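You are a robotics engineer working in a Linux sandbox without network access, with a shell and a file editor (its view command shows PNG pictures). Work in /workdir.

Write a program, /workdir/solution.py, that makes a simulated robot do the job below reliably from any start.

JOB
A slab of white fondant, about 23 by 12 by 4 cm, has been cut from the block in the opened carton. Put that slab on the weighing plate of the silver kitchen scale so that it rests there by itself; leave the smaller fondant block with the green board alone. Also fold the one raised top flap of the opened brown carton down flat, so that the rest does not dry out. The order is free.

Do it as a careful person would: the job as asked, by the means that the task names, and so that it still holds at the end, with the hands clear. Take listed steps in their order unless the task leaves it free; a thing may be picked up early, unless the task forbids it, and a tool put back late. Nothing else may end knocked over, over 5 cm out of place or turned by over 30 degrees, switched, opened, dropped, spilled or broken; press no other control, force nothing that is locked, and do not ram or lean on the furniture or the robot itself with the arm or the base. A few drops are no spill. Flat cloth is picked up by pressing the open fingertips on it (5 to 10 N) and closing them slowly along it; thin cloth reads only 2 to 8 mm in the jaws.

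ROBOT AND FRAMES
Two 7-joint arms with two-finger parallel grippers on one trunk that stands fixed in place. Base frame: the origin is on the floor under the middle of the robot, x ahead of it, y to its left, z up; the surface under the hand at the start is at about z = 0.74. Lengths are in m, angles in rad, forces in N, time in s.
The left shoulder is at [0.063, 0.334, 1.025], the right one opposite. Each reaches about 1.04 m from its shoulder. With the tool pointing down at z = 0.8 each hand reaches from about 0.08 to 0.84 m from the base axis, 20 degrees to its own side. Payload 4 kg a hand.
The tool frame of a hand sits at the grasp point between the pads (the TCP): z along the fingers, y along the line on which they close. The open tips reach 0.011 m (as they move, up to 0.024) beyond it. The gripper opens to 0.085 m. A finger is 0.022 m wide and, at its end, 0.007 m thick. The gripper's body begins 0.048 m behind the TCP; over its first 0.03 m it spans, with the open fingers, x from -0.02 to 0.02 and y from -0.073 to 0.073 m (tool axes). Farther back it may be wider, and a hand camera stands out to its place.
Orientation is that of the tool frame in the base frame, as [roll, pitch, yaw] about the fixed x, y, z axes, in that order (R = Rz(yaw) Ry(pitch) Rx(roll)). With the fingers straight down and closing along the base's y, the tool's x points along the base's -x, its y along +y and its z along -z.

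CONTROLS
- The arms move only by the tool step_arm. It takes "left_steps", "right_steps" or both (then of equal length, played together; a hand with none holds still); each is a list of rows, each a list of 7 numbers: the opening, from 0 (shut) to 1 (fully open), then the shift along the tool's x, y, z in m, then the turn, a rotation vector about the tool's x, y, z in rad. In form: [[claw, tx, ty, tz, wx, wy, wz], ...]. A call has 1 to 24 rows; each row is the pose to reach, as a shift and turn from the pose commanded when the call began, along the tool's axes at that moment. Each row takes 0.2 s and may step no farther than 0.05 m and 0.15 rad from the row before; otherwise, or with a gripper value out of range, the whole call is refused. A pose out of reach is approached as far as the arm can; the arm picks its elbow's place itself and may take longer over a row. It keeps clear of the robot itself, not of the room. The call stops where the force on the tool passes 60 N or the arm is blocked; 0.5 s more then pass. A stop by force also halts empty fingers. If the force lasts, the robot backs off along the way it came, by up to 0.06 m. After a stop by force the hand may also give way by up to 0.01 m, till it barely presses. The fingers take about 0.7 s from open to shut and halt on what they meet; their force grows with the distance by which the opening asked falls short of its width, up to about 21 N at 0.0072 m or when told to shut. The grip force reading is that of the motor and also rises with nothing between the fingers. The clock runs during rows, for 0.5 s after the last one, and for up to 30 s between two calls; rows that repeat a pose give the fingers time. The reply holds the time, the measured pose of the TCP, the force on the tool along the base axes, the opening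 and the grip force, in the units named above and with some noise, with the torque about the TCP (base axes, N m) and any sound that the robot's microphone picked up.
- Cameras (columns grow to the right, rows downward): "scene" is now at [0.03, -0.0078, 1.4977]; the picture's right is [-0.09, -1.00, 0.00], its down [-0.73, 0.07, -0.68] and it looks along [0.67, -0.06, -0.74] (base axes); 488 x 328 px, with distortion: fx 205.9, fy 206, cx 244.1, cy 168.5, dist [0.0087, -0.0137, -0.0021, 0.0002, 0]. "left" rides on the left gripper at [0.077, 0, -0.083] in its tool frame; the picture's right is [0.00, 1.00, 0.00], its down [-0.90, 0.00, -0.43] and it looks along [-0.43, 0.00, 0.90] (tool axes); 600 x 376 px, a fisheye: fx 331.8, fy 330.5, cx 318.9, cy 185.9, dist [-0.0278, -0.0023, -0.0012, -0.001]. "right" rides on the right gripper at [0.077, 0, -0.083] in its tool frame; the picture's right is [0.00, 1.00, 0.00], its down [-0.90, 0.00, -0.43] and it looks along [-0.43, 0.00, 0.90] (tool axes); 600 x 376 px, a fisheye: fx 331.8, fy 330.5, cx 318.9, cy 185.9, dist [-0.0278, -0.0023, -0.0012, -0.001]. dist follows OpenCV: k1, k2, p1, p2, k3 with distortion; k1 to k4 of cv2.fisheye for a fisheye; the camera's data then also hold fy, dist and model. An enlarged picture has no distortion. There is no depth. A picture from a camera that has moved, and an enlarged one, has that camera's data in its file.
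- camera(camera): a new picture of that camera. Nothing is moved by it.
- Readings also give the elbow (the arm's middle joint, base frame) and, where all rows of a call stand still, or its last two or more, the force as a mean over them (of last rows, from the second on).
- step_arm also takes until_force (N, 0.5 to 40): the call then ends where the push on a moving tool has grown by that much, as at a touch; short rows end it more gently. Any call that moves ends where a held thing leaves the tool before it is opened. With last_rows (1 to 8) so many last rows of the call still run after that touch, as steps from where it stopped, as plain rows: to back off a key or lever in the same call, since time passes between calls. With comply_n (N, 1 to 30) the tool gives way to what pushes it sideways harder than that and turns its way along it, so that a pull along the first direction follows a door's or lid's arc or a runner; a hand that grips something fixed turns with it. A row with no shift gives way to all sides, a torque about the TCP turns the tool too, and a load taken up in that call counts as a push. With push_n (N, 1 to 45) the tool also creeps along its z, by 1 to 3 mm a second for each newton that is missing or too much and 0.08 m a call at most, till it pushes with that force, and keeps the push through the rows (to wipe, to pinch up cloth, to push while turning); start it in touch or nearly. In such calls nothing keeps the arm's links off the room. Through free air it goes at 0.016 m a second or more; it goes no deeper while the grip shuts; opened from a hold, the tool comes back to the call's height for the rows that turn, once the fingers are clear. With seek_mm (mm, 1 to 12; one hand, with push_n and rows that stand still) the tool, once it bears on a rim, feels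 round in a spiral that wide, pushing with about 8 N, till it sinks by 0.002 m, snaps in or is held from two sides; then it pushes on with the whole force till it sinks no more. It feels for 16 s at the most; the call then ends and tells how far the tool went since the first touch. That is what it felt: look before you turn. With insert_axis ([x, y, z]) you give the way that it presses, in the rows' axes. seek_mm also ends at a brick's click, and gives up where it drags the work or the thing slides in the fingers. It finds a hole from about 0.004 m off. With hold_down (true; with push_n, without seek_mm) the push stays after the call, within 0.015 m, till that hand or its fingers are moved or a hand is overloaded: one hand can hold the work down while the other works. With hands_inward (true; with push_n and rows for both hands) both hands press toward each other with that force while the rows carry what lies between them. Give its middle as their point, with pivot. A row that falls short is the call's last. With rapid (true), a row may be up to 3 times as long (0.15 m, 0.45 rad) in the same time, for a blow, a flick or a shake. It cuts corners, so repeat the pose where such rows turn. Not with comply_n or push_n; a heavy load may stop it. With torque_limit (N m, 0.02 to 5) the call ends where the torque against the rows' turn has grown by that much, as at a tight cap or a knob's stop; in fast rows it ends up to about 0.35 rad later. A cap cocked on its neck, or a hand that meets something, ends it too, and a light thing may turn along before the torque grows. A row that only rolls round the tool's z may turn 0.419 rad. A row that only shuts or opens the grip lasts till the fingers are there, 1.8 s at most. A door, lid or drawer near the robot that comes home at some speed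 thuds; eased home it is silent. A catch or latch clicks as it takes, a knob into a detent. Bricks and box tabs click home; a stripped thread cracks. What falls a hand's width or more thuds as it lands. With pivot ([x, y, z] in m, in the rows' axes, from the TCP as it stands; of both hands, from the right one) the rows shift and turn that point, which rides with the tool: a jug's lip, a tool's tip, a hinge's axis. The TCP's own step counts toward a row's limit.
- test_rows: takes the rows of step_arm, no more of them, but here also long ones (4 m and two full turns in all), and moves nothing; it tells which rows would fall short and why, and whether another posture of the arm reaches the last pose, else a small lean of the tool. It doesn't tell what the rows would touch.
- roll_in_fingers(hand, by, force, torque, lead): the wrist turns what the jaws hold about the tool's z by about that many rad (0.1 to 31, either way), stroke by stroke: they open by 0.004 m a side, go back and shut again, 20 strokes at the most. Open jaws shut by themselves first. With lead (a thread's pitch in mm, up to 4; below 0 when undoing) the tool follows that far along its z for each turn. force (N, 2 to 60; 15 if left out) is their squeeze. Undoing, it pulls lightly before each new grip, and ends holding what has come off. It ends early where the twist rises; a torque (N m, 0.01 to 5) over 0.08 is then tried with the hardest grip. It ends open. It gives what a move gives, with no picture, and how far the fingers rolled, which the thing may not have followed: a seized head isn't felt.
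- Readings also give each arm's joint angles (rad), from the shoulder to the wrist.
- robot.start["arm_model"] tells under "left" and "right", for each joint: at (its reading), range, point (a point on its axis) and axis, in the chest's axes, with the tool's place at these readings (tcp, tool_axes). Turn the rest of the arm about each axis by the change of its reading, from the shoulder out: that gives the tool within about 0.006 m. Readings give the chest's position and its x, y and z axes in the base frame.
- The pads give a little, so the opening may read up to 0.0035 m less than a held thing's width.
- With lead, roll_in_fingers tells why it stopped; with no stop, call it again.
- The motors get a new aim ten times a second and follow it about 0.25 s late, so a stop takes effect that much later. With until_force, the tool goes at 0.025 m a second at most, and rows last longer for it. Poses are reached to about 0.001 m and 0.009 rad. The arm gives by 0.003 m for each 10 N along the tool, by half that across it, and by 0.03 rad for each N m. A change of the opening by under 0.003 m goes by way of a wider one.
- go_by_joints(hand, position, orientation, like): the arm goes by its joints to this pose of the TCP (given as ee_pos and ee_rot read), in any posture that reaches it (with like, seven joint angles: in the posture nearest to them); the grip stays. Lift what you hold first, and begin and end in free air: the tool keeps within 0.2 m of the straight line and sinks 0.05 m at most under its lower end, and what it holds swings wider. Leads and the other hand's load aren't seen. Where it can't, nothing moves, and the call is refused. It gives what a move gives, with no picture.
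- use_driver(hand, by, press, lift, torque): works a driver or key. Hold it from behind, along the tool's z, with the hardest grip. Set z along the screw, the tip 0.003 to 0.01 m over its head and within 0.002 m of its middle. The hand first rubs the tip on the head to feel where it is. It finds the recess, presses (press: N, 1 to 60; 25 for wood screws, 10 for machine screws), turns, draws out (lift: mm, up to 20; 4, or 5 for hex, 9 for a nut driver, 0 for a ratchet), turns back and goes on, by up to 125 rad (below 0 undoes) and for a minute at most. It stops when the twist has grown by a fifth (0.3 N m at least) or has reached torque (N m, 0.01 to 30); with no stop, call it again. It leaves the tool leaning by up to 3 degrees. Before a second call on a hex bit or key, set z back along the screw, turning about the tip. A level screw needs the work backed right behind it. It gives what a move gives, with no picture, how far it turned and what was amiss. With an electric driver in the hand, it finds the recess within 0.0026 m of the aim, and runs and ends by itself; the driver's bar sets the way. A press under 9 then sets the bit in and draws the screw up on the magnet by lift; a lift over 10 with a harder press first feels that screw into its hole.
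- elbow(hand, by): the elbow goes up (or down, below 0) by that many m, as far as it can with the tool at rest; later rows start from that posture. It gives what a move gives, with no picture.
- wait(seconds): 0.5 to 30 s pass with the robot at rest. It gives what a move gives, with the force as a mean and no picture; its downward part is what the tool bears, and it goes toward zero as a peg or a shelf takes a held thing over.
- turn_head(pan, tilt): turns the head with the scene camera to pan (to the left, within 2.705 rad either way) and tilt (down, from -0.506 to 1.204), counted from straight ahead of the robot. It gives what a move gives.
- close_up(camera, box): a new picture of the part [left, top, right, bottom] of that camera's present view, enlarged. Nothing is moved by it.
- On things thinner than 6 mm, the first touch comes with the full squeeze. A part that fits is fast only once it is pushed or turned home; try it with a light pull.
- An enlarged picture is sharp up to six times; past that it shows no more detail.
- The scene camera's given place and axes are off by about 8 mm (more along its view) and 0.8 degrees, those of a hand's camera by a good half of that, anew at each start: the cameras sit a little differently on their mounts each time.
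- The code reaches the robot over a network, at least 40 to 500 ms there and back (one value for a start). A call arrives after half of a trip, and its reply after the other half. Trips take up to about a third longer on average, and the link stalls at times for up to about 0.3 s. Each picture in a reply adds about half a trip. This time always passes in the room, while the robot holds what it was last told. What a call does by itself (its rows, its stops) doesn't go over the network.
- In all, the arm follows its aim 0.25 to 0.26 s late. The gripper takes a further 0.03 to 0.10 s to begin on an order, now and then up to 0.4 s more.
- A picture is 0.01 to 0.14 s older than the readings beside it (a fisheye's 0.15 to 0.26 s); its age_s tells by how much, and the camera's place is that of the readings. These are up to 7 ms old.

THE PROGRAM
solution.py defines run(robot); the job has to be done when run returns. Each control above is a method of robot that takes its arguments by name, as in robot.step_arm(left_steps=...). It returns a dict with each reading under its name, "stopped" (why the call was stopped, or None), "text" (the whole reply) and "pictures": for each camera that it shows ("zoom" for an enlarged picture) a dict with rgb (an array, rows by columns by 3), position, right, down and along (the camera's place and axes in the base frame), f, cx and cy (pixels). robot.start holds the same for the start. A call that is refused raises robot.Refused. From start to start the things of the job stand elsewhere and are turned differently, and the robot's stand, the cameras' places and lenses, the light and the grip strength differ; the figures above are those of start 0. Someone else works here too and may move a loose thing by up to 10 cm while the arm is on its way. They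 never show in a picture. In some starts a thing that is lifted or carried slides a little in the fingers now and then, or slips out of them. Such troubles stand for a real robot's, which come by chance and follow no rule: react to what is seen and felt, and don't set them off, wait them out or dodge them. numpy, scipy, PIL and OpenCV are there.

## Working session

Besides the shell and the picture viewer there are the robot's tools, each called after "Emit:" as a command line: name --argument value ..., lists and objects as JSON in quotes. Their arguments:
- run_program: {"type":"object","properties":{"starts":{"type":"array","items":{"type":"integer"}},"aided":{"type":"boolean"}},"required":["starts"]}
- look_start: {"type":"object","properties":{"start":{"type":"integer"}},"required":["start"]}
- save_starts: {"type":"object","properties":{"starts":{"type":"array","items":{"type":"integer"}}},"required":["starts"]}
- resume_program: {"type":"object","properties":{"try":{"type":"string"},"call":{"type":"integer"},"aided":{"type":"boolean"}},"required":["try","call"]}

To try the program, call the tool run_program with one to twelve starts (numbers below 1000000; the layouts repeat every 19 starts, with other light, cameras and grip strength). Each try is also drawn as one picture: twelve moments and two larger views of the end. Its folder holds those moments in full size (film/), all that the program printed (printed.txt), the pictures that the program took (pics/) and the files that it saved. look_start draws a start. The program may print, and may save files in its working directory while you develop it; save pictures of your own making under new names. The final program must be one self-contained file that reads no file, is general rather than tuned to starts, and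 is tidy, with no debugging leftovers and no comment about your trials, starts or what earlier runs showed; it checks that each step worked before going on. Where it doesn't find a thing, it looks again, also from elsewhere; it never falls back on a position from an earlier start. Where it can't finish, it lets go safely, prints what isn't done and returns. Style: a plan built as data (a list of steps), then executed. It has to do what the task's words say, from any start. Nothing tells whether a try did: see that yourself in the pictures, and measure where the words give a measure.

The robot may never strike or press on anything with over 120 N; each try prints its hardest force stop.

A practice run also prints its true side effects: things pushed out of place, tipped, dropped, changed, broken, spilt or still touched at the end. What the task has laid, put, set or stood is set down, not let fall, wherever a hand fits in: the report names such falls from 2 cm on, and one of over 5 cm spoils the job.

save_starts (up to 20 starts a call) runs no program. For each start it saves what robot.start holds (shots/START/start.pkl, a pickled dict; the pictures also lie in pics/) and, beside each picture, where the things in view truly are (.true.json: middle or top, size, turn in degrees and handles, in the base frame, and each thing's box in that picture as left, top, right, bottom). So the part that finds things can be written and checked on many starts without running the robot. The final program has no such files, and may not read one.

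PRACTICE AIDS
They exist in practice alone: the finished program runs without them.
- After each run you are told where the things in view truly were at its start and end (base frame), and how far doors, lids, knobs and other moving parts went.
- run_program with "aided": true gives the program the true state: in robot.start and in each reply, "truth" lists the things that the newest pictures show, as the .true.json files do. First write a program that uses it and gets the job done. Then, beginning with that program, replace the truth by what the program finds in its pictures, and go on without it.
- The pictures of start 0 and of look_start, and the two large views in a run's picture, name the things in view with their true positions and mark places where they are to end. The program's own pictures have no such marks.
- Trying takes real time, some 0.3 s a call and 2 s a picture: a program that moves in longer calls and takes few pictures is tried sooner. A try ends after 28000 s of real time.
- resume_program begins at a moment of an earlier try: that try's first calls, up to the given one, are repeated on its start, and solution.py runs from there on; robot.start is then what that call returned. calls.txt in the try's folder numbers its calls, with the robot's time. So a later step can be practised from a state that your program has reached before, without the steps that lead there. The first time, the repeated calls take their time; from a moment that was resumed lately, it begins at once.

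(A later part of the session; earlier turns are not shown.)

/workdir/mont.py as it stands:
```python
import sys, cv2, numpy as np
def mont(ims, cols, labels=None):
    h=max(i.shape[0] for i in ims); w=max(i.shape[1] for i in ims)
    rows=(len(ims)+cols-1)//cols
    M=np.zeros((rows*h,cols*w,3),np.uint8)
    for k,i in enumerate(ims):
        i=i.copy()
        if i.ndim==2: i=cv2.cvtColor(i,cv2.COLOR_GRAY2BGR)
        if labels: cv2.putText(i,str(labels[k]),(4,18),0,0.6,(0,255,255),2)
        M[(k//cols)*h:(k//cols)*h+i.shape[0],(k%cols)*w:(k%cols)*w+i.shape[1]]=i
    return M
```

Emit:
run_program --starts '[0]' --aided true

```text
start 0: the program ran to its end; ended at 57 s after 34 calls; force stops 0; side effects: none; picture: runs/002_start0/film.png
truly, at the start (base frame, m): front end left fondant slab of the opened carton middle [0.587, -0.06, 0.853], turned -7.0 degrees; kitchen scale pan top [0.492, 0.2, 0.758], turned -90.0 degrees; opened carton right flap middle [0.946, -0.229, 1.037], turned to 120.0 degrees (shut 0.0, open 150.0)
truly, at the end (base frame, m): front end left fondant slab of the opened carton middle [0.587, -0.06, 0.853], turned -7.0 degrees; kitchen scale pan top [0.492, 0.2, 0.758], turned -90.0 degrees; opened carton right flap middle [0.941, -0.142, 0.989], turned to -0.0 degrees (shut 0.0, open 150.0); opened carton front flap middle [0.838, -0.084, 0.985], turned to -0.0 degrees (shut 0.0, open 150.0); blue liner sheet middle [0.938, -0.078, 0.972]; opened carton left flap middle [0.869, -0.019, 0.989], turned to -0.0 degrees (shut 0.0, open 150.0); opened carton back flap middle [1.038, -0.073, 0.985], turned to -0.0 degrees (shut 0.0, open 150.0); opened carton torn flap middle [1.032, -0.007, 0.996],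 turned to -0.0 degrees (shut 0.0, open 150.0); opened fondant carton middle [0.938, -0.078, 0.863], turned -87.0 degrees
truly, parts that move: opened carton right flap turns from 0 (shut) to 150 (open) degrees: 120 at the start, -0 to 120 on the way, -0 at the end; opened carton front flap turns from 0 (shut) to 150 (open) degrees: -0 at the start, -0 to -0 on the way, -0 at the end; opened carton left flap turns from 0 (shut) to 150 (open) degrees: -0 at the start, -0 to -0 on the way, -0 at the end; opened carton back flap turns from 0 (shut) to 150 (open) degrees: -0 at the start, -0 to -0 on the way, -0 at the end; opened carton torn flap turns from 0 (shut) to 150 (open) degrees: -0 at the start, -0 to -0 on the way, -0 at the end
503] [0.9, -0.5, -0.6] 0.0 None []
   flap [('opened carton right flap', 87.4, [0.945, -0.2, 0.988])] 
right 21.8 [0.877, -0.2387, 1.069] [-0.8, -0.3, -0.5] 0.0 None []
   flap [('opened carton right flap', 75.4, [0.945, -0.2, 0.988])] 
right 23.9 [0.8745, -0.2105, 1.0741] [0.0, 0.8, -0.5] 0.0 None []
   flap [('opened carton right flap', 67.4, [0.945, -0.2, 0.988])] 
right 25.9 [0.873, -0.181, 1.0732] [0.6, 0.1, 1.2] 0.0 None []
   flap [('opened carton right flap', 56.9, [0.945, -0.2, 0.988])] 
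right 28.7 [0.8715, -0.1528, 1.0605] [-0.4, -0.2, 0.6] 0.0 None []
   flap [('opened carton right flap', 37.9, [0.945, -0.2, 0.988])] 
right 30.9 [0.8705, -0.1311, 1.0376] [0.0, -0.1, 0.6] 0.0 None []
   flap [('opened carton right flap', 16.3, [0.945, -0.2, 0.988])] 
right 33.4 [0.8697, -0.1233, 1.0243] [0.1, 0.2, 0.5] 0.0 None []
   flap [('opened carton right flap', 6.0, [0.945, -0.2, 0.988])] 
right 35.7 [0.8692, -0.1228, 1.0154] [-0.4, -0.3, 0.6] 0.0 stopped in row 5 (right hand): the force on the tool changed by as much as was asked; the commanded pose now lies on the row's line, as far along as the tool got []
   flap [('opened carton right flap', -0.0, [0.945, -0.2, 0.988])] 
clock: 35.7
left_ee_pos: [0.3505, 0.451, 1.199]
left_ee_rot: [3.141, 0.0, -3.141]
left_force: [-0.4, -0.2, -0.8]
left_moment: [0.0, -0.02, 0.01]
left_opening: 0.0852
left_gripper_force: 0.0
left_joint angles: [1.45, -0.384, 1.276, 1.381, 0.382, 1.857, 3.06]
left_elbow: [0.0512, 0.4815, 1.4206]
right_ee_pos: [0.8692, -0.1228, 1.0154]
right_ee_rot: [-3.14, 0.799, -3.138]
right_force: [-0.4, -0.3, 0.6]
right_moment: [-0.03, -0.02, -0.01]
right_opening: 0.0
right_gripper_force: 11.1
right_joint angles: [3.056, -1.073, 1.97, 0.972, 1.574, 1.025, 2.178]
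right_elbow: [0.4231, -0.3488, 1.2313]
right joints allow a turn about the tool's z of: [5.236, -0.873]
chest position: [0.0002, -0.0002, 1.0249]
chest axes: [[1.0, 0.0, 0.0], [0.0, 1.0, 0.0], [0.0, 0.0, 1.0]]
head pan, tilt: [0.0, 0.75]
heard: thud
stopped in row 5 (right hand): the force on the tool changed by as much as was asked; the commanded pose now lies on the row's line, as far along as the tool got
right 37.6 [0.8703, -0.1237, 1.0579] [-0.9, 0.2, -0.4] 0.0 None []
   flap [('opened carton right flap', -0.0, [0.945, -0.2, 0.988])] 
   flap [('opened carton right flap', -0.0, [0.945, -0.2, 0.988])] 
   flap [('opened carton right flap', -0.0, [0.945, -0.2, 0.988])] 
   flap [('opened carton right flap', -0.0, [0.945, -0.2, 0.988])]
```

View /workdir/runs/002_start0/film.png

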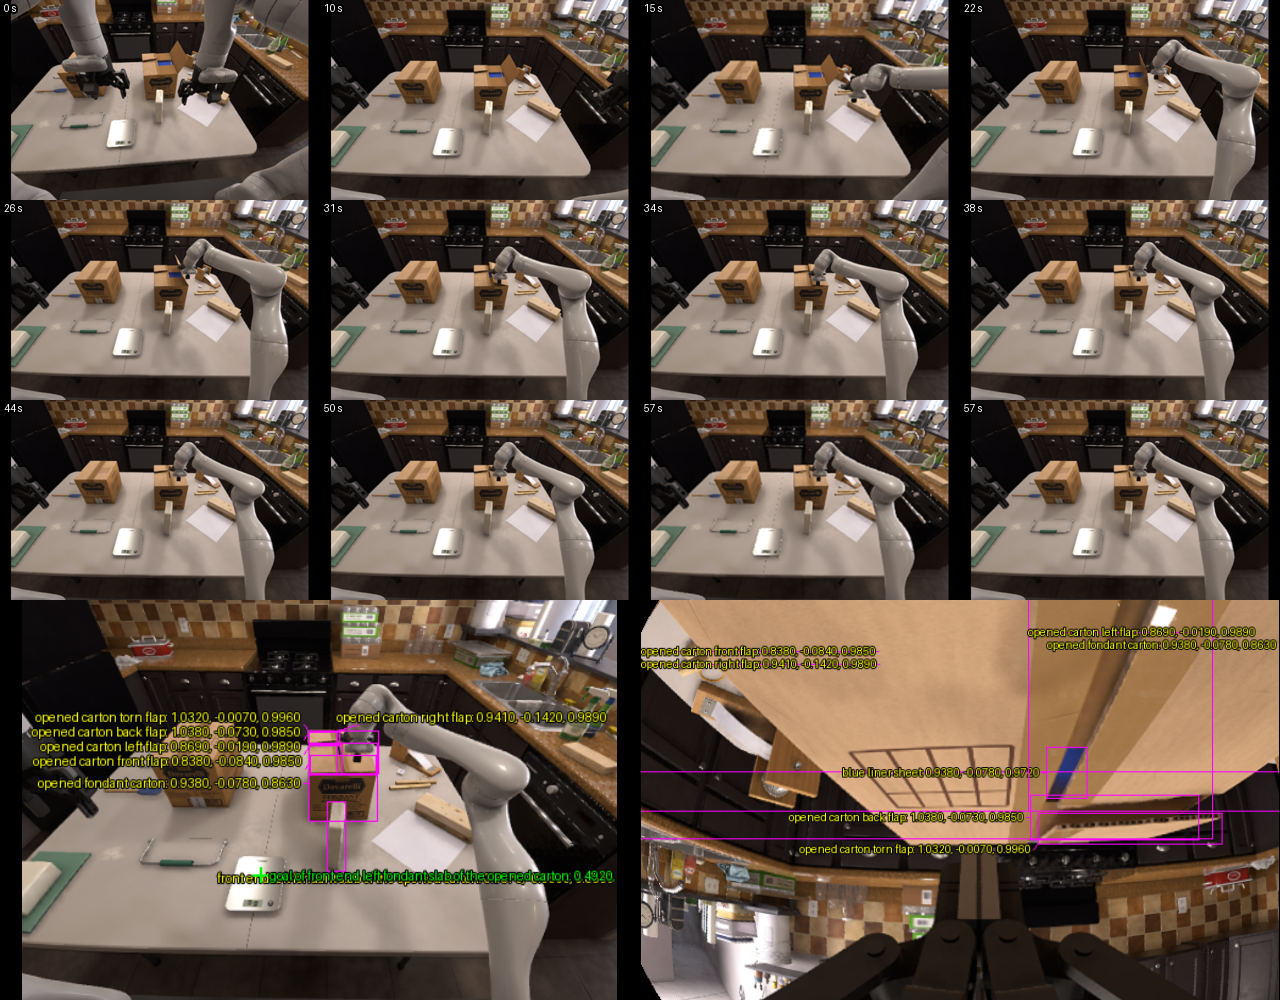

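```bash
cd /workdir/runs/002_start0; ls . pics; head -c 6000 printed.txt | cut -c1-900; cat calls.txt | head -12
```

```text
.:
calls.txt
film
film.png
pics
printed.txt
solution.py

pics:
000_left.json
000_left.png
000_right.json
000_right.png
000_scene.json
000_scene.png
005_scene.json
005_scene.png
006_zoom.json
006_zoom.png
007_zoom.json
007_zoom.png
009_right.json
009_right.png
013_scene.json
013_scene.png
015_scene.json
015_scene.png
017_scene.json
017_scene.png
019_scene.json
019_scene.png
021_scene.json
021_scene.png
023_scene.json
023_scene.png
025_scene.json
025_scene.png
027_scene.json
027_scene.png
029_scene.json
029_scene.png
032_scene.json
032_scene.png
035_scene.json
035_scene.png
038_scene.json
038_scene.png
039_zoom.json
039_zoom.png
{'front end left fondant slab of the opened carton': {'name': 'front end left fondant slab of the opened carton', 'centre': [0.587, -0.06, 0.853], 'size': [0.116, 0.044, 0.226], 'yaw': -7.0, 'tilt': 0, 'foot_top_z': [0.74, 0.965]}, 'kitchen scale pan': {'name': 'kitchen scale pan', 'top': [0.492, 0.2, 0.758], 'size': [0.146, 0.12], 'yaw': -90.0}, 'opened carton right flap': {'name': 'opened carton right flap', 'centre': [0.946, -0.229, 1.037], 'moves': 'turns', 'axis': [1.0, 0.05, 0.0], 'pivot': [0.944, -0.2, 0.988], 'now': 120.0, 'shut_open': [0.0, 150.0]}}
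left 3.8 [0.3508, 0.4512, 1.1987] [0.0, -0.4, -0.4] 0.0852 None []
clock: 3.8
left_ee_pos: [0.3508, 0.4512, 1.1987]
left_ee_rot: [-3.136, -0.002, 3.14]
left_force: [0.0, -0.4, -0.4]
left_moment: [0.07, 0.01, -0.03]
left_opening: 0.0852
left_gripper_force: 0.1
left_joint angles: [1.454, -0.387, 1.279, 1.379, 0.382, 1.859, 3.061]
left_elbow: [0.0527, 0.4836, 1.4199]
right_ee_pos: [0.3336, -0.1742, 1.1758]
right_ee_rot: [-3.142, 0.0, 3.141]
right_force: [-0.2, 0.5, 0.3]
right_moment: [-0.01, -0.01, 0.01]
right_opening: 0.0852
right_gripper_force: 0.1
right_joint angles: [0.463, 0.007, -0.052, 1.436, 0.0, 1.696, 2.627]
right_elbow: [0.0642, -0.336, 1.4461]
left joints allow a turn about the tool's z of: [0.349, -6.283]
chest position: [0.0002, -0.0002, 1.0249]
chest axes: [[1.0, 0.0, 0.0], [0.0, 1.0, 0.0], [0.0, 0.0, 1.0]]
head pan, tilt: [-0.091, 0.827]
right 7.9 [0.3519, -0.4509, 1.1998] [-0.5, -0.6, 0.0] 0.0 None []
clock: 9.3
left_ee_pos: [0.3505, 0.451, 1.199]
left_ee_rot: [3.141, 0.0, -3.141]
left_force: [-0.3, -0.3, -0.6]
left_moment: [-0.02, 0.0, 0.02]
left_opening: 0.0852
left_gripper_force: 0.1
left_joint angles: [1.449, -0.384, 1.276, 1.381, 0.382, 1.857, 3.06]
left_elbow: [0.0512, 0.4815, 1.4206]
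right_ee_pos: [0.352, -0.4509, 1.1998]
right_ee_rot: [3.14, 0.0, -3.138]
right_force: [0.7, -0.4, 0.5]
right_moment: [-0.01, 0.01, 0.0]
right_opening: 0.0
right_gripper_force: 16.3
right_joint angles: [1.457, -0.382, 1.285, 1.374, 0.382, 1.861, 3.063]
right_elbow: [0.053, -0.4795, 1.4151]
chest position: [0.0002, -0.0002, 1.0249]
chest axes: [[1.0, 0.0, 0.0], [0.0, 1.0, 0.0], [0.0, 0.0, 1.0]]
head pan, tilt: [0.0, 0.75] []
taken
2.99 times; it has an f, cx and cy of its own {'position': array([ 0.0345, -0.    ,  1.5045]), 'right': array([-7.e-04, -1.e+00,  0.e+00]), 'down': array([-6.824e-01,  5.000e-04, -7.310e-01]), 'along': array([ 7.310e-01, -5.000e-04, -6.824e-01]), 'f': 616.6, 'cx': 226.2, 'cy': 352.7, 'age_s': 0.041, 'rgb': (327, 488, 3)}
right 14.3 [0.6964, -0.3098, 1.0319] [0.6, 0.0, 0.0] 0.0 None []
right 17.2 [0.8778, -0.2955, 1.0304] [0.4, 0.3, -0.3] 0.0 None []
right 19.8 [0.8784, -0.2651, 1.0503] [0.9, -0.5, -0.6] 0.0 None []
   flap [('opened carton right flap', 87.4, [0.945, -0.2, 0.988])] 
right 21.8 [0.877, -0.2387, 1.069] [-0.8, -0.3, -0.5] 0.0 None []
   flap [('opened carton right flap', 75.4, [0.945, -0.2, 0.988])] 
right 23.9 [0.8745, -0.2105, 1.0741] [0.0, 0.8, -0.5] 0.0 None []
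   flap [('opened carton right flap', 67.4, [0.945, -0.2, 0.988])] 
right 25.9 [0.873, -0.181, 1.0732] [0.6, 0.1, 1.2] 0.0 None []
   flap [('opened carton right flap', 56.9, [0.945, -0.2, 0.988])] 
right 28.7 [0.8715, -0.1528, 1.0605] [-0.4, -0.2, 0.6] 0.0 None []
   flap [('opened carton right flap', 37.9, [0.945, -0.2, 0.988])] 
right 30.9 [0.8705, -0.1311, 1.0376] [0.0, -0.1, 0.6] 0.0 None []
   flap [('opened carton right flap', 16.3, [0.945, -0.2, 0.988])] 
right 33.4 [0.8697, -0.1233, 1.0243] [0.1, 0.2, 0.5] 0.0 None []
   flap [('opened carton right flap', 6.0, [0.945, -0.2, 0.988])] 
right 35.7 [0.8692, -0.1228, 1.0154] [-0.4, -0.3, 0.6] 0.0 stopped in row 5 (right hand): the force on the tool changed by as much as was asked; the commanded pose now lies on the row's line, as far along as the tool got []
   flap [('opened carton right flap', -0.0, [0.945, -0.2, 0.988])] 
clock: 35.7
left_ee_pos: [0.3505, 0.451, 1.199]
left_ee_rot: [3.141, 0.0, -3.141]
left_force: [-0.4, -0.2, -0.8]
left_moment: [0.0, -0.02, 0.01]
left_opening: 0.0852
left_gripper_force: 0.0
left_joint angles: [1.45, -0.384, 1.276, 1.381, 0.382, 1.857, 3.06]
left_elbow: [0.0512, 0.4815, 1.4206]
right_ee_pos: [0.8692, -0.1228, 1.0154]
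right_ee_rot: [-3.14, 0.799, -3.138]
right_force: [-0.4, -0.3, 0.6]
right_moment: [-0.03, -0.02, -0.01]
right_opening: 0.0
right_gripper_force: 11.1
right_joint angles: [3.056, -1.073, 1.97, 0.972, 1.574, 1.025, 2.178]
right_elbow: [0.4231, -0.3488, 1.2313]
right joints allow a turn about the tool's z of: [5.236, -0.873]
chest position: [0.0002, -0.0002, 1.0249]
chest axes: [[1.0, 0.0, 0.0], [0.0, 1.0, 0.0], [0.0, 0.0, 1.0]]
head pan, tilt: [0.0, 0.75]
heard: thud
stopped in row 5 (right hand): the force on the tool changed by as much as was asked; the commanded pose now lies on the row's line, as far along as the tool got
right 37.6 [0.8703, -0.1237, 1.0579] [-0.9, 0.2, -0.4] 0.0 None []
   flap [('opened carton right flap', -0.0, [0.945, -0.2, 0.988])] 
   flap [('opened carton right flap', -0.0, [0.945, -0.2, 0.988])] 
   flap [('opened carton right flap', -0.0, [0.945, -0.2, 0.988])] 
   flap [('opened carton right flap', -0.0, [0.945, -0.2, 0.988])] 
1 3.8 s step_arm
2 7.9 s step_arm
3 9.3 s turn_head
4 9.5 s camera
5 9.9 s close_up
6 10.3 s close_up
7 14.3 s step_arm
8 14.6 s camera
9 17.2 s step_arm
10 19.8 s step_arm
11 20.1 s camera
12 21.8 s step_arm
```

```bash
cd /workdir; python3 -c "
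from mont import *
d='runs/002_start0/pics/'
ims=[cv2.imread(d+n+'.png') for n in ('005_scene','006_zoom','007_zoom','009_right')]
cv2.imwrite('view/a.png',cv2.resize(mont(ims,2),None,fx=1.3,fy=1.3,interpolation=cv2.INTER_CUBIC))
"
```

```text
(no output)
```

View /workdir/view/a.png

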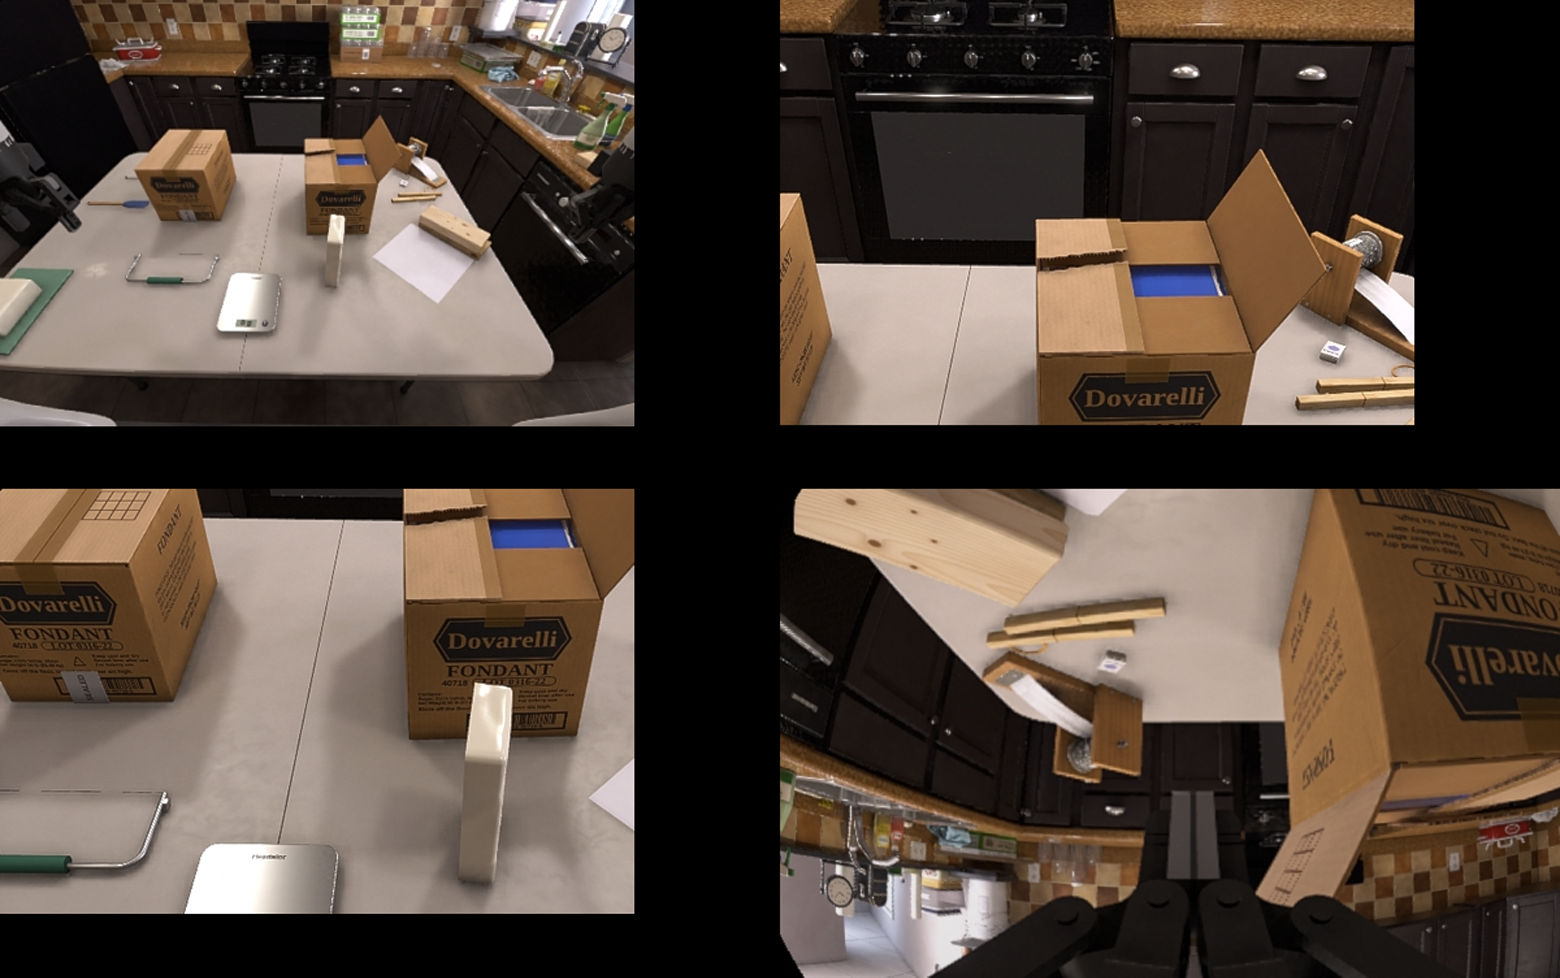

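```bash
cd /workdir; cat > reach.py <<'E'
import json, numpy as np
def truth(i):
    d={}
    for c in ('scene','left','right'):
        for t in json.load(open(f'shots/{i}/pics/000_{c}.true.json'))['things']: d[t['name']]=t
    return d
SH={'left':np.array([.063,.334,1.025]),'right':np.array([.063,-.334,1.025])}
def ax(phi,tau): return np.array([np.sin(tau)*np.cos(phi),np.sin(tau)*np.sin(phi),-np.cos(tau)])
def ok(h,xy,z,phi,tau,lim=0.718):
    a=ax(phi,tau); p=np.array([*xy,z])
    return max(np.linalg.norm(p-(0.31+b)*a-SH[h]) for b in (0,0.075))<lim
def plan(s,yaw,c):
    for tau in np.radians([0,10,20,30,40]):
        for h in ('left','right'):
            if any(ok(h,s,0.935,p,tau) for p in (yaw,yaw+np.pi)):
                for d in np.radians([0,15,30,45,60,90]):
                    if any(ok(h,c,0.953,p,tau) for p in (np.pi/2+d,np.pi/2-d,-np.pi/2+d,-np.pi/2-d)): return h,round(np.degrees(tau)),round(np.degrees(d))
    return None
if __name__=='__main__':
    rng=np.random.default_rng(0); from collections import Counter; C=Counter()
    for i in range(19):
        d=truth(i); s=d['front end left fondant slab of the opened carton']; c=np.array(d['kitchen scale pan']['top'][:2])
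        print(i,plan(s['centre'][:2],np.radians(s['yaw']),c))
        for k in range(40):
            a=rng.uniform(0,7); m=rng.uniform(.04,.1)*np.array([np.cos(a),np.sin(a)])
            r=plan(np.array(s['centre'][:2])+m*(k%2),np.radians(s['yaw']),c+m*(1-k%2)); C[r and r[:2]]+=1
    print(C)
E
python3 reach.py
```

```text
0 ('left', 10, 0)
1 ('left', 0, 0)
2 ('left', 0, 0)
3 ('left', 0, 0)
4 ('left', 20, 0)
5 ('left', 0, 0)
6 ('left', 0, 0)
7 ('left', 0, 0)
8 ('left', 0, 0)
9 ('right', 10, 0)
10 ('left', 0, 0)
11 ('left', 10, 0)
12 ('left', 0, 0)
13 ('left', 0, 0)
14 ('right', 0, 0)
15 ('right', 0, 0)
16 ('left', 0, 0)
17 ('left', 0, 0)
18 ('left', 0, 0)
Counter({('left', 0): 526, ('left', 10): 93, ('right', 0): 66, ('left', 20): 34, ('right', 10): 23, ('right', 20): 10, ('left', 30): 5, ('right', 30): 3})
```

```bash
cd /workdir; cat > solution.py <<'E'
import numpy as np, pickle
from collections import namedtuple
from scipy.spatial.transform import Rotation as Rot
Pose=namedtuple('Pose','p heading lean')
SH={'left':np.array([.063,.334,1.025]),'right':np.array([.063,-.334,1.025])}
SIDE={'left':1,'right':-1}
UP=np.array([0,0,1.])
def rot(h,l): return Rot.from_euler('YZ',[0,0]).as_matrix()@Rot.from_euler('ZY',[h,-l]).as_matrix()@np.diag([1.,-1,-1])
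def wrap(a,c=0,per=2*np.pi): return (a-c+per/2)%per-per/2+c
LOG=[]
class Rb:
    def __init__(s,robot):
        s.r=robot; s.last=robot.start; s.claw={'left':1.,'right':1.}; s.T={}; s.upd(robot.start)
        s.head={'left':-np.pi,'right':np.pi}
    def upd(s,r):
        for t in r.get('truth',[]): s.T[t['name']]=t
    def meas(s,h):
        return np.array(s.last[h+'_ee_pos']),Rot.from_euler('xyz',s.last[h+'_ee_rot']).as_matrix()
    def pose(s,h):
        p,R=s.meas(h); hd=wrap(np.arctan2(R[0,1],-R[1,1]),s.head[h])
        return Pose(p,hd,np.arctan2(R[2,0],-R[2,2]))
    def way(s,h,goals,step,n=None):
        a=s.pose(h); pts=[]
        for b in goals:
            k=n or max(1,int(np.ceil(max(np.linalg.norm(b.p-a.p)/step,np.hypot(b.heading-a.heading,b.lean-a.lean)/min(0.13,step*5)))))
            for i in range(1,k+1): pts.append(Pose(*[x+(y-x)*i/k for x,y in zip(a,b)]))
            a=b
        return pts
    def play(s,ways,**kw):
        n=max(map(len,ways.values()))
        for k in range(0,n,24):
            a={}
            for h,pts in ways.items():
                pts=(pts+[pts[-1]]*(n-len(pts)))[k:k+24]
                p,R=s.meas(h)
                a[h+'_steps']=[[s.claw[h],*map(float,R.T@(q.p-p)),*map(float,Rot.from_matrix(R.T@rot(q.heading,q.lean)).as_rotvec())] for q in pts]
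                s.head[h]=pts[-1].heading
            s.last=s.r.step_arm(**a,**kw); s.upd(s.last)
            for h in ways: s.say(h)
            if s.last['stopped']: break
    def say(s,h):
        L=s.last; print(' ',h,L['clock'],L[h+'_ee_pos'],'F',L[h+'_force'],'M',L[h+'_moment'],L[h+'_opening'],L[h+'_gripper_force'],'J',np.round(L[h+'_joint angles'],1),(L['stopped'] or '')[:90],[l for l in L['text'].split('\n') if 'heard' in l or 'short' in l])
    def move(s,h,goals,step=0.04,**kw): s.play({h:s.way(h,goals,step)},**kw)
    def grip(s,h,c,n=1):
        s.claw[h]=c; s.last=s.r.step_arm(**{h+'_steps':[[c,0,0,0,0,0,0]]*n}); s.say(h)
    def pic(s,tag,cam,box=None):
        r=s.r.camera(camera=cam) if box is None else s.r.close_up(camera=cam,box=box)
        s.upd(r); p=r['pictures'][cam if box is None else 'zoom']
        LOG.append((tag,cam,p,dict(s.T),{k:v for k,v in s.last.items() if k not in('pictures','truth','text')}))
        t=s.slab(); print(tag,t['centre'],t['yaw'],t['tilt'],s.T['kitchen scale pan']['top'],s.T['opened carton right flap']['now'],s.T['opened carton right flap']['pivot'])
        return p
    def slab(s): return s.T['front end left fondant slab of the opened carton']
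def box(p,lo,hi):
    P=np.array([[x,y,z] for x in (lo[0],hi[0]) for y in (lo[1],hi[1]) for z in (lo[2],hi[2])])-p['position']
    u=p['cx']+p['f']*(P@p['right'])/(P@p['along']); v=p['cy']+p['f']*(P@p['down'])/(P@p['along'])
    H,W=p['rgb'].shape[:2]
    return [int(max(0,u.min())),int(max(0,v.min())),int(min(W,u.max())),int(min(H,v.max()))]
def back(q,d): return q._replace(p=q.p-d*rot(q.heading,q.lean)[:,2])
def reach(h,q): return np.linalg.norm(back(q,0.31).p-SH[h])<0.715
def azim(h,q):
    w=back(q,0.31).p-SH[h]; return np.arctan2(w[1],w[0])
def plan(sl,yaw,c):
    best=None
    for h in SH:
        for tau in np.radians([0,10,20,30,40]):
            z=0.966-(0.036*np.cos(tau)-0.02*np.sin(tau))
            for hd in yaw+np.pi*np.arange(-3,4):
                g=Pose(np.array([*sl,z]),hd,tau)
                if not(reach(h,g) and reach(h,back(g,0.075))) or abs(hd-azim(h,g))>2.4: continue
                for pd in np.radians(np.arange(-180,181,15)):
                    q=Pose(np.array([*c,z+0.018]),pd,tau)
                    if not(reach(h,q) and reach(h,back(q,0.075))) or abs(pd-azim(h,q))>2.4: continue
                    cost=3*tau+1.5*abs(wrap(pd,np.pi/2,np.pi)-np.pi/2)+0.2*abs(pd-hd)+0.1*abs(hd-azim(h,g))
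                    if best is None or cost<best[0]: best=(cost,h,g,q)
    return best[1:]
PARK={h:Pose(np.array([0.36,0.48*SIDE[h],1.2]),-SIDE[h]*1.2,0.) for h in SH}
def run(robot):
    try: job(robot)
    finally: pickle.dump(LOG,open('log.pkl','wb'))
def survey(b,tag):
    p=b.pic(tag+'_scene','scene')
    b.pic(tag+'_work','scene',box(p,[0.3,-0.25,0.74],[0.75,0.4,0.8]))
    s=np.array(b.slab()['centre']); b.pic(tag+'_zslab','scene',box(p,s-[.1,.1,.12],s+[.1,.1,.12]))
    s=np.array(b.T['kitchen scale pan']['top']); b.pic(tag+'_zscale','scene',box(p,s-[.17,.15,0],s+[.14,.15,0]))
    s=np.array(b.T['opened carton right flap']['pivot']); b.pic(tag+'_zcarton','scene',box(p,s-[.2,.12,.26],s+[.2,.3,.12]))
def job(robot):
    b=Rb(robot)
    b.play({h:b.way(h,[PARK[h]],0.04) for h in SH})
    robot.turn_head(pan=0,tilt=0.85)
    survey(b,'a')
    for it in range(3):
        t=b.slab(); c=b.T['kitchen scale pan']['top'][:2]
        h,g,q=plan(t['centre'][:2],np.radians(t['yaw']),c); print(h,g,q)
        b.move(h,[Pose(np.array([g.p[0]-0.03,g.p[1]+0.1*SIDE[h],1.14]),g.heading,g.lean)]); b.pic('high',h)
        b.move(h,[back(g,0.075)]); b.pic('hover',h)
        if np.linalg.norm(np.array(b.slab()['centre'])-t['centre'])<0.003: break
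        print('MOVED')
    b.move(h,[g],0.015); b.pic('at',h)
    b.grip(h,0); b.pic('held',h)
    hi=0.036
    b.move(h,[g._replace(p=g.p+UP*hi)],0.008); b.pic('lifted',h); b.pic('lifted_scene','scene')
    q=q._replace(p=np.array([*b.T['kitchen scale pan']['top'][:2],q.p[2]]))
    a=b.pose(h); e=q._replace(p=np.array([*q.p[:2],a.p[2]]))
    b.move(h,[Pose(*[(x+y)/2 for x,y in zip(a,e)])],0.02); b.pic('mid',h)
    b.move(h,[e],0.02); b.pic('over',h); b.pic('over_scene','scene')
    b.move(h,[q._replace(p=q.p-UP*0.015)],0.003,until_force=10); b.pic('down',h)
    b.last=robot.wait(seconds=0.5); b.say(h)
    b.grip(h,1)
    b.move(h,[back(b.pose(h),0.075)],0.015); b.pic('released',h)
    a=b.pose(h)
    b.move(h,[a._replace(p=a.p+[-0.05,0,0.1]),PARK[h]])
    survey(b,'b')
    fl=b.T['opened carton right flap']
    piv=np.array(fl['pivot']); ax=np.array(fl['axis']); ax/=np.linalg.norm(ax); ey=np.cross(UP,ax)
    def at(th,r=0.08,off=0.015,a=-0.07):
        th=np.radians(th); d=np.cos(th)*ey+np.sin(th)*UP; n=-np.sin(th)*ey+np.cos(th)*UP
        return Pose(piv+a*ax+r*d+off*n,0.5,0.87)
    b.claw['right']=1
    b.move('right',[Pose(piv+[-0.3,-0.02,0.17],0.2,1.0)]); b.pic('carton_hand','right')
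    b.claw['right']=0
    b.move('right',[at(120,off=0.08,a=-0.24)]); b.move('right',[at(120,off=0.08)]);  b.pic('carton_side','right'); b.pic('side_scene','scene')
    b.move('right',[at(th,off=0.035) for th in range(120,-1,-10)],0.02); b.pic('fold','right')
    b.move('right',[at(0,off=0.0)],0.003,until_force=4)
    b.move('right',[at(0,off=0.08),Pose(piv+[-0.3,-0.02,0.17],0.2,1.0)]); b.pic('carton_hand2','right')
    b.move('right',[PARK['right']])
    survey(b,'c')
E
```

```text
(no output)
```

Emit:
run_program --starts '[0,4]' --aided true

```text
start 0: the program ran to its end; ended at 68 s after 52 calls; force stops 0; side effects: none; picture: runs/003_start0/film.png
truly, at the start (base frame, m): front end left fondant slab of the opened carton middle [0.587, -0.06, 0.853], turned -7.0 degrees; kitchen scale pan top [0.492, 0.2, 0.758], turned -90.0 degrees; opened carton right flap middle [0.946, -0.229, 1.037], turned to 120.0 degrees (shut 0.0, open 150.0)
truly, at the end (base frame, m): front end left fondant slab of the opened carton middle [0.493, 0.201, 0.871], turned -90.0 degrees; kitchen scale pan top [0.492, 0.2, 0.758], turned -90.0 degrees; opened carton right flap middle [0.941, -0.142, 0.989], turned to -0.0 degrees (shut 0.0, open 150.0)
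truly, parts that move: opened carton right flap turns from 0 (shut) to 150 (open) degrees: 120 at the start, -0 to 120 on the way, -0 at the end; opened carton front flap turns from 0 (shut) to 150 (open) degrees: -0 at the start, -0 to -0 on the way, -0 at the end; opened carton left flap turns from 0 (shut) to 150 (open) degrees: -0 at the start, -0 to -0 on the way, -0 at the end; kitchen scale tare button slides from 0 (shut) to 2 (open) mm: -0 at the start, -0 to -0 on the way, -0 at the end; opened carton torn flap turns from 0 (shut) to 150 (open) degrees: -0 at the start, -0 to -0 on the way, -0 at the end; opened carton back flap turns from 0 (shut) to 150 (open) degrees: -0 at the start, -0 to -0 on the way, -0 at the end
2, 0.2, 0.758] 120.0 [0.944, -0.2, 0.988]
  left 42.3 [0.3614, 0.48, 1.2] F [0.5, -0.4, -0.3] M [0.0, 0.06, 0.0] 0.0847 0.0 J [-0.3  0.1  0.2  1.3 -0.   1.8  1.7]  []
b_scene [0.493, 0.201, 0.871] -90.0 0 [0.492, 0.2, 0.758] 120.0 [0.944, -0.2, 0.988]
b_work [0.493, 0.201, 0.871] -90.0 0 [0.492, 0.2, 0.758] 120.0 [0.944, -0.2, 0.988]
b_zslab [0.493, 0.201, 0.871] -90.0 0 [0.492, 0.2, 0.758] 120.0 [0.944, -0.2, 0.988]
b_zscale [0.493, 0.201, 0.871] -90.0 0 [0.492, 0.2, 0.758] 120.0 [0.944, -0.2, 0.988]
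b_zcarton [0.493, 0.201, 0.871] -90.0 0 [0.492, 0.2, 0.758] 120.0 [0.944, -0.2, 0.988]
  right 47.7 [0.6442, -0.221, 1.1606] F [-0.3, 0.4, 0.3] M [-0.03, -0.03, -0.03] 0.0852 0.0 J [ 0.4  0.1  0.3  1.9 -0.3  0.2  0.3]  []
carton_hand [0.493, 0.201, 0.871] -90.0 0 [0.492, 0.2, 0.758] 120.0 [0.944, -0.2, 0.988]
  right 50.5 [0.7103, -0.3191, 1.0164] F [0.3, 0.1, -0.4] M [-0.05, 0.05, -0.01] 0.0001 15.8 J [-0.5  0.5 -0.5  1.7 -0.9  0.4  1.4]  []
  right 52.4 [0.8806, -0.3126, 1.0157] F [0.0, 1.2, 0.3] M [-0.01, 0.02, 0.0] 0.0001 16.1 J [-0.2  0.9 -0.2  1.  -0.6  0.7  1. ]  []
carton_side [0.493, 0.201, 0.871] -90.0 0 [0.492, 0.2, 0.758] 120.0 [0.944, -0.2, 0.988]
side_scene [0.493, 0.201, 0.871] -90.0 0 [0.492, 0.2, 0.758] 120.0 [0.944, -0.2, 0.988]
  right 57.0 [0.8687, -0.124, 1.0237] F [-0.4, -0.8, 1.0] M [-0.03, 0.0, -0.01] 0.0001 16.3 J [ 0.2  0.8 -0.   1.  -0.5  0.5  0.7]  []
fold [0.493, 0.201, 0.871] -90.0 0 [0.492, 0.2, 0.758] 4.9 [0.944, -0.2, 0.988]
  right 59.4 [0.8695, -0.1243, 1.0144] F [-0.2, -0.1, 1.2] M [0.02, -0.04, 0.02] 0.0001 10.8 J [ 0.1  0.8 -0.   1.1 -0.5  0.5  0.7] stopped in row 6 (right hand): the force on the tool changed by as much as was asked; the  ['heard: thud']
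  right 62.2 [0.6416, -0.2199, 1.1565] F [0.0, -0.7, 0.0] M [0.01, 0.02, 0.03] 0.0001 16.5 J [ 0.4  0.1  0.2  1.9 -0.3  0.2  0.3]  []
carton_hand2 [0.493, 0.201, 0.871] -90.0 0 [0.492, 0.2, 0.758] -0.0 [0.944, -0.2, 0.988]
  right 65.8 [0.3617, -0.4834, 1.2022] F [-0.4, -0.9, 0.3] M [0.03, -0.03, -0.02] 0.0001 16.4 J [-0.2  0.1  0.4  1.3 -0.   1.8  1.7]  []
c_scene [0.493, 0.201, 0.871] -90.0 0 [0.492, 0.2, 0.758] -0.0 [0.944, -0.2, 0.988]
c_work [0.493, 0.201, 0.871] -90.0 0 [0.492, 0.2, 0.758] -0.0 [0.944, -0.2, 0.988]
c_zslab [0.493, 0.201, 0.871] -90.0 0 [0.492, 0.2, 0.758] -0.0 [0.944, -0.2, 0.988]
c_zscale [0.493, 0.201, 0.871] -90.0 0 [0.492, 0.2, 0.758] -0.0 [0.944, -0.2, 0.988]
c_zcarton [0.493, 0.201, 0.871] -90.0 0 [0.492, 0.2, 0.758] -0.0 [0.944, -0.2, 0.988]

start 4: the program ran to its end; ended at 50 s after 52 calls; force stops 0; side effects: scale was pushed out of place; picture: runs/003_start4/film.png
truly, at the start (base frame, m): front end left fondant slab of the opened carton middle [0.593, -0.114, 0.853], turned 78.0 degrees; kitchen scale pan top [0.677, 0.2, 0.758], turned -90.0 degrees; opened carton right flap middle [0.896, -0.229, 1.037], turned to 120.0 degrees (shut 0.0, open 150.0); kitchen scale tare button middle [0.583, 0.145, 0.759], slid to -0.0 (shut 0.0, open 0.002)
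truly, at the end (base frame, m): front end left fondant slab of the opened carton middle [0.676, 0.115, 0.853], turned 90.0 degrees; kitchen scale pan top [0.69, 0.277, 0.758], turned -90.0 degrees; opened carton right flap middle [0.891, -0.142, 0.989], turned to -0.0 degrees (shut 0.0, open 150.0)
truly, parts that move: opened carton right flap turns from 0 (shut) to 150 (open) degrees: 120 at the start, -0 to 120 on the way, -0 at the end; kitchen scale tare button slides from 0 (shut) to 2 (open) mm: -0 at the start, -0 to -0 on the way, -0 at the end; opened carton front flap turns from 0 (shut) to 150 (open) degrees: -0 at the start, -0 to -0 on the way, -0 at the end; opened carton left flap turns from 0 (shut) to 150 (open) degrees: -0 at the start, -0 to -0 on the way, -0 at the end; opened carton torn flap turns from 0 (shut) to 150 (open) degrees: -0 at the start, -0 to -0 on the way, -0 at the end; opened carton back flap turns from 0 (shut) to 150 (open) degrees: -0 at the start, -0 to -0 on the way, -0 at the end; taped carton front flap turns from 0 (shut) to 150 (open) degrees: -0 at the start, -0 to -0 on the way, -0 at the end; taped carton right flap turns from 0 (shut) to 150 (open) degrees: -0 at the start, -0 to -0 on the way, -0 at the end
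 90.0 0 [0.69, 0.277, 0.758] 120.0 [0.894, -0.2, 0.988]
  left 30.9 [0.3608, 0.4795, 1.2017] F [0.3, -0.4, -0.4] M [0.03, 0.05, 0.02] 0.0851 0.1 J [-0.6  0.1 -0.2  1.3  0.   1.8  1.6]  []
b_scene [0.676, 0.115, 0.853] 90.0 0 [0.69, 0.277, 0.758] 120.0 [0.894, -0.2, 0.988]
b_work [0.676, 0.115, 0.853] 90.0 0 [0.69, 0.277, 0.758] 120.0 [0.894, -0.2, 0.988]
b_zslab [0.676, 0.115, 0.853] 90.0 0 [0.69, 0.277, 0.758] 120.0 [0.894, -0.2, 0.988]
b_zscale [0.676, 0.115, 0.853] 90.0 0 [0.69, 0.277, 0.758] 120.0 [0.894, -0.2, 0.988]
b_zcarton [0.676, 0.115, 0.853] 90.0 0 [0.69, 0.277, 0.758] 120.0 [0.894, -0.2, 0.988]
  right 34.3 [0.5931, -0.2191, 1.1598] F [0.0, -0.5, -0.7] M [0.04, -0.04, 0.04] 0.0852 0.0 J [-1.5 -0.2 -1.4  1.9 -1.1  0.4  1. ]  []
carton_hand [0.676, 0.115, 0.853] 90.0 0 [0.69, 0.277, 0.758] 120.0 [0.894, -0.2, 0.988]
  right 36.3 [0.6623, -0.3225, 1.0163] F [-0.1, 0.8, 0.8] M [-0.03, 0.03, -0.01] 0.0 29.0 J [-2.7 -0.6 -2.   1.8 -1.6  1.2  1.9]  []
  right 37.9 [0.8276, -0.3121, 1.0166] F [0.2, -0.4, 0.9] M [0.02, 0.06, 0.0] 0.0 28.7 J [-2.9 -0.9 -2.1  1.2 -1.6  1.2  1.5]  []
carton_side [0.676, 0.115, 0.853] 90.0 0 [0.69, 0.277, 0.758] 120.0 [0.894, -0.2, 0.988]
side_scene [0.676, 0.115, 0.853] 90.0 0 [0.69, 0.277, 0.758] 120.0 [0.894, -0.2, 0.988]
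  right 41.7 [0.8213, -0.1237, 1.0228] F [0.4, -0.4, 0.3] M [-0.02, 0.0, 0.02] 0.0 28.8 J [-2.5 -0.9 -2.1  1.2 -1.6  1.   1.2]  []
fold [0.676, 0.115, 0.853] 90.0 0 [0.69, 0.277, 0.758] 5.4 [0.894, -0.2, 0.988]
  right 43.6 [0.8209, -0.123, 1.0145] F [-0.2, 0.1, 1.6] M [0.03, -0.06, 0.0] 0.0 25.8 J [-2.5 -0.9 -2.1  1.3 -1.6  0.9  1.3] stopped in row 6 (right hand): the force on the tool changed by as much as was asked; the  ['heard: thud']
  right 46.0 [0.5939, -0.2215, 1.1579] F [-0.3, -0.5, -1.1] M [0.03, -0.01, 0.02] 0.0 28.8 J [-1.6 -0.3 -1.4  2.  -1.3  0.5  1.2]  []
carton_hand2 [0.676, 0.115, 0.853] 90.0 0 [0.69, 0.277, 0.758] -0.0 [0.894, -0.2, 0.988]
  right 49.2 [0.3612, -0.4793, 1.202] F [0.4, 0.5, -0.3] M [-0.04, 0.03, -0.02] 0.0 29.1 J [-2.6 -0.2 -1.8  1.3 -0.2  1.8  2. ]  []
c_scene [0.676, 0.115, 0.853] 90.0 0 [0.69, 0.277, 0.758] -0.0 [0.894, -0.2, 0.988]
c_work [0.676, 0.115, 0.853] 90.0 0 [0.69, 0.277, 0.758] -0.0 [0.894, -0.2, 0.988]
c_zslab [0.676, 0.115, 0.853] 90.0 0 [0.69, 0.277, 0.758] -0.0 [0.894, -0.2, 0.988]
c_zscale [0.676, 0.115, 0.853] 90.0 0 [0.69, 0.277, 0.758] -0.0 [0.894, -0.2, 0.988]
c_zcarton [0.676, 0.115, 0.853] 90.0 0 [0.69, 0.277, 0.758] -0.0 [0.894, -0.2, 0.988]
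```

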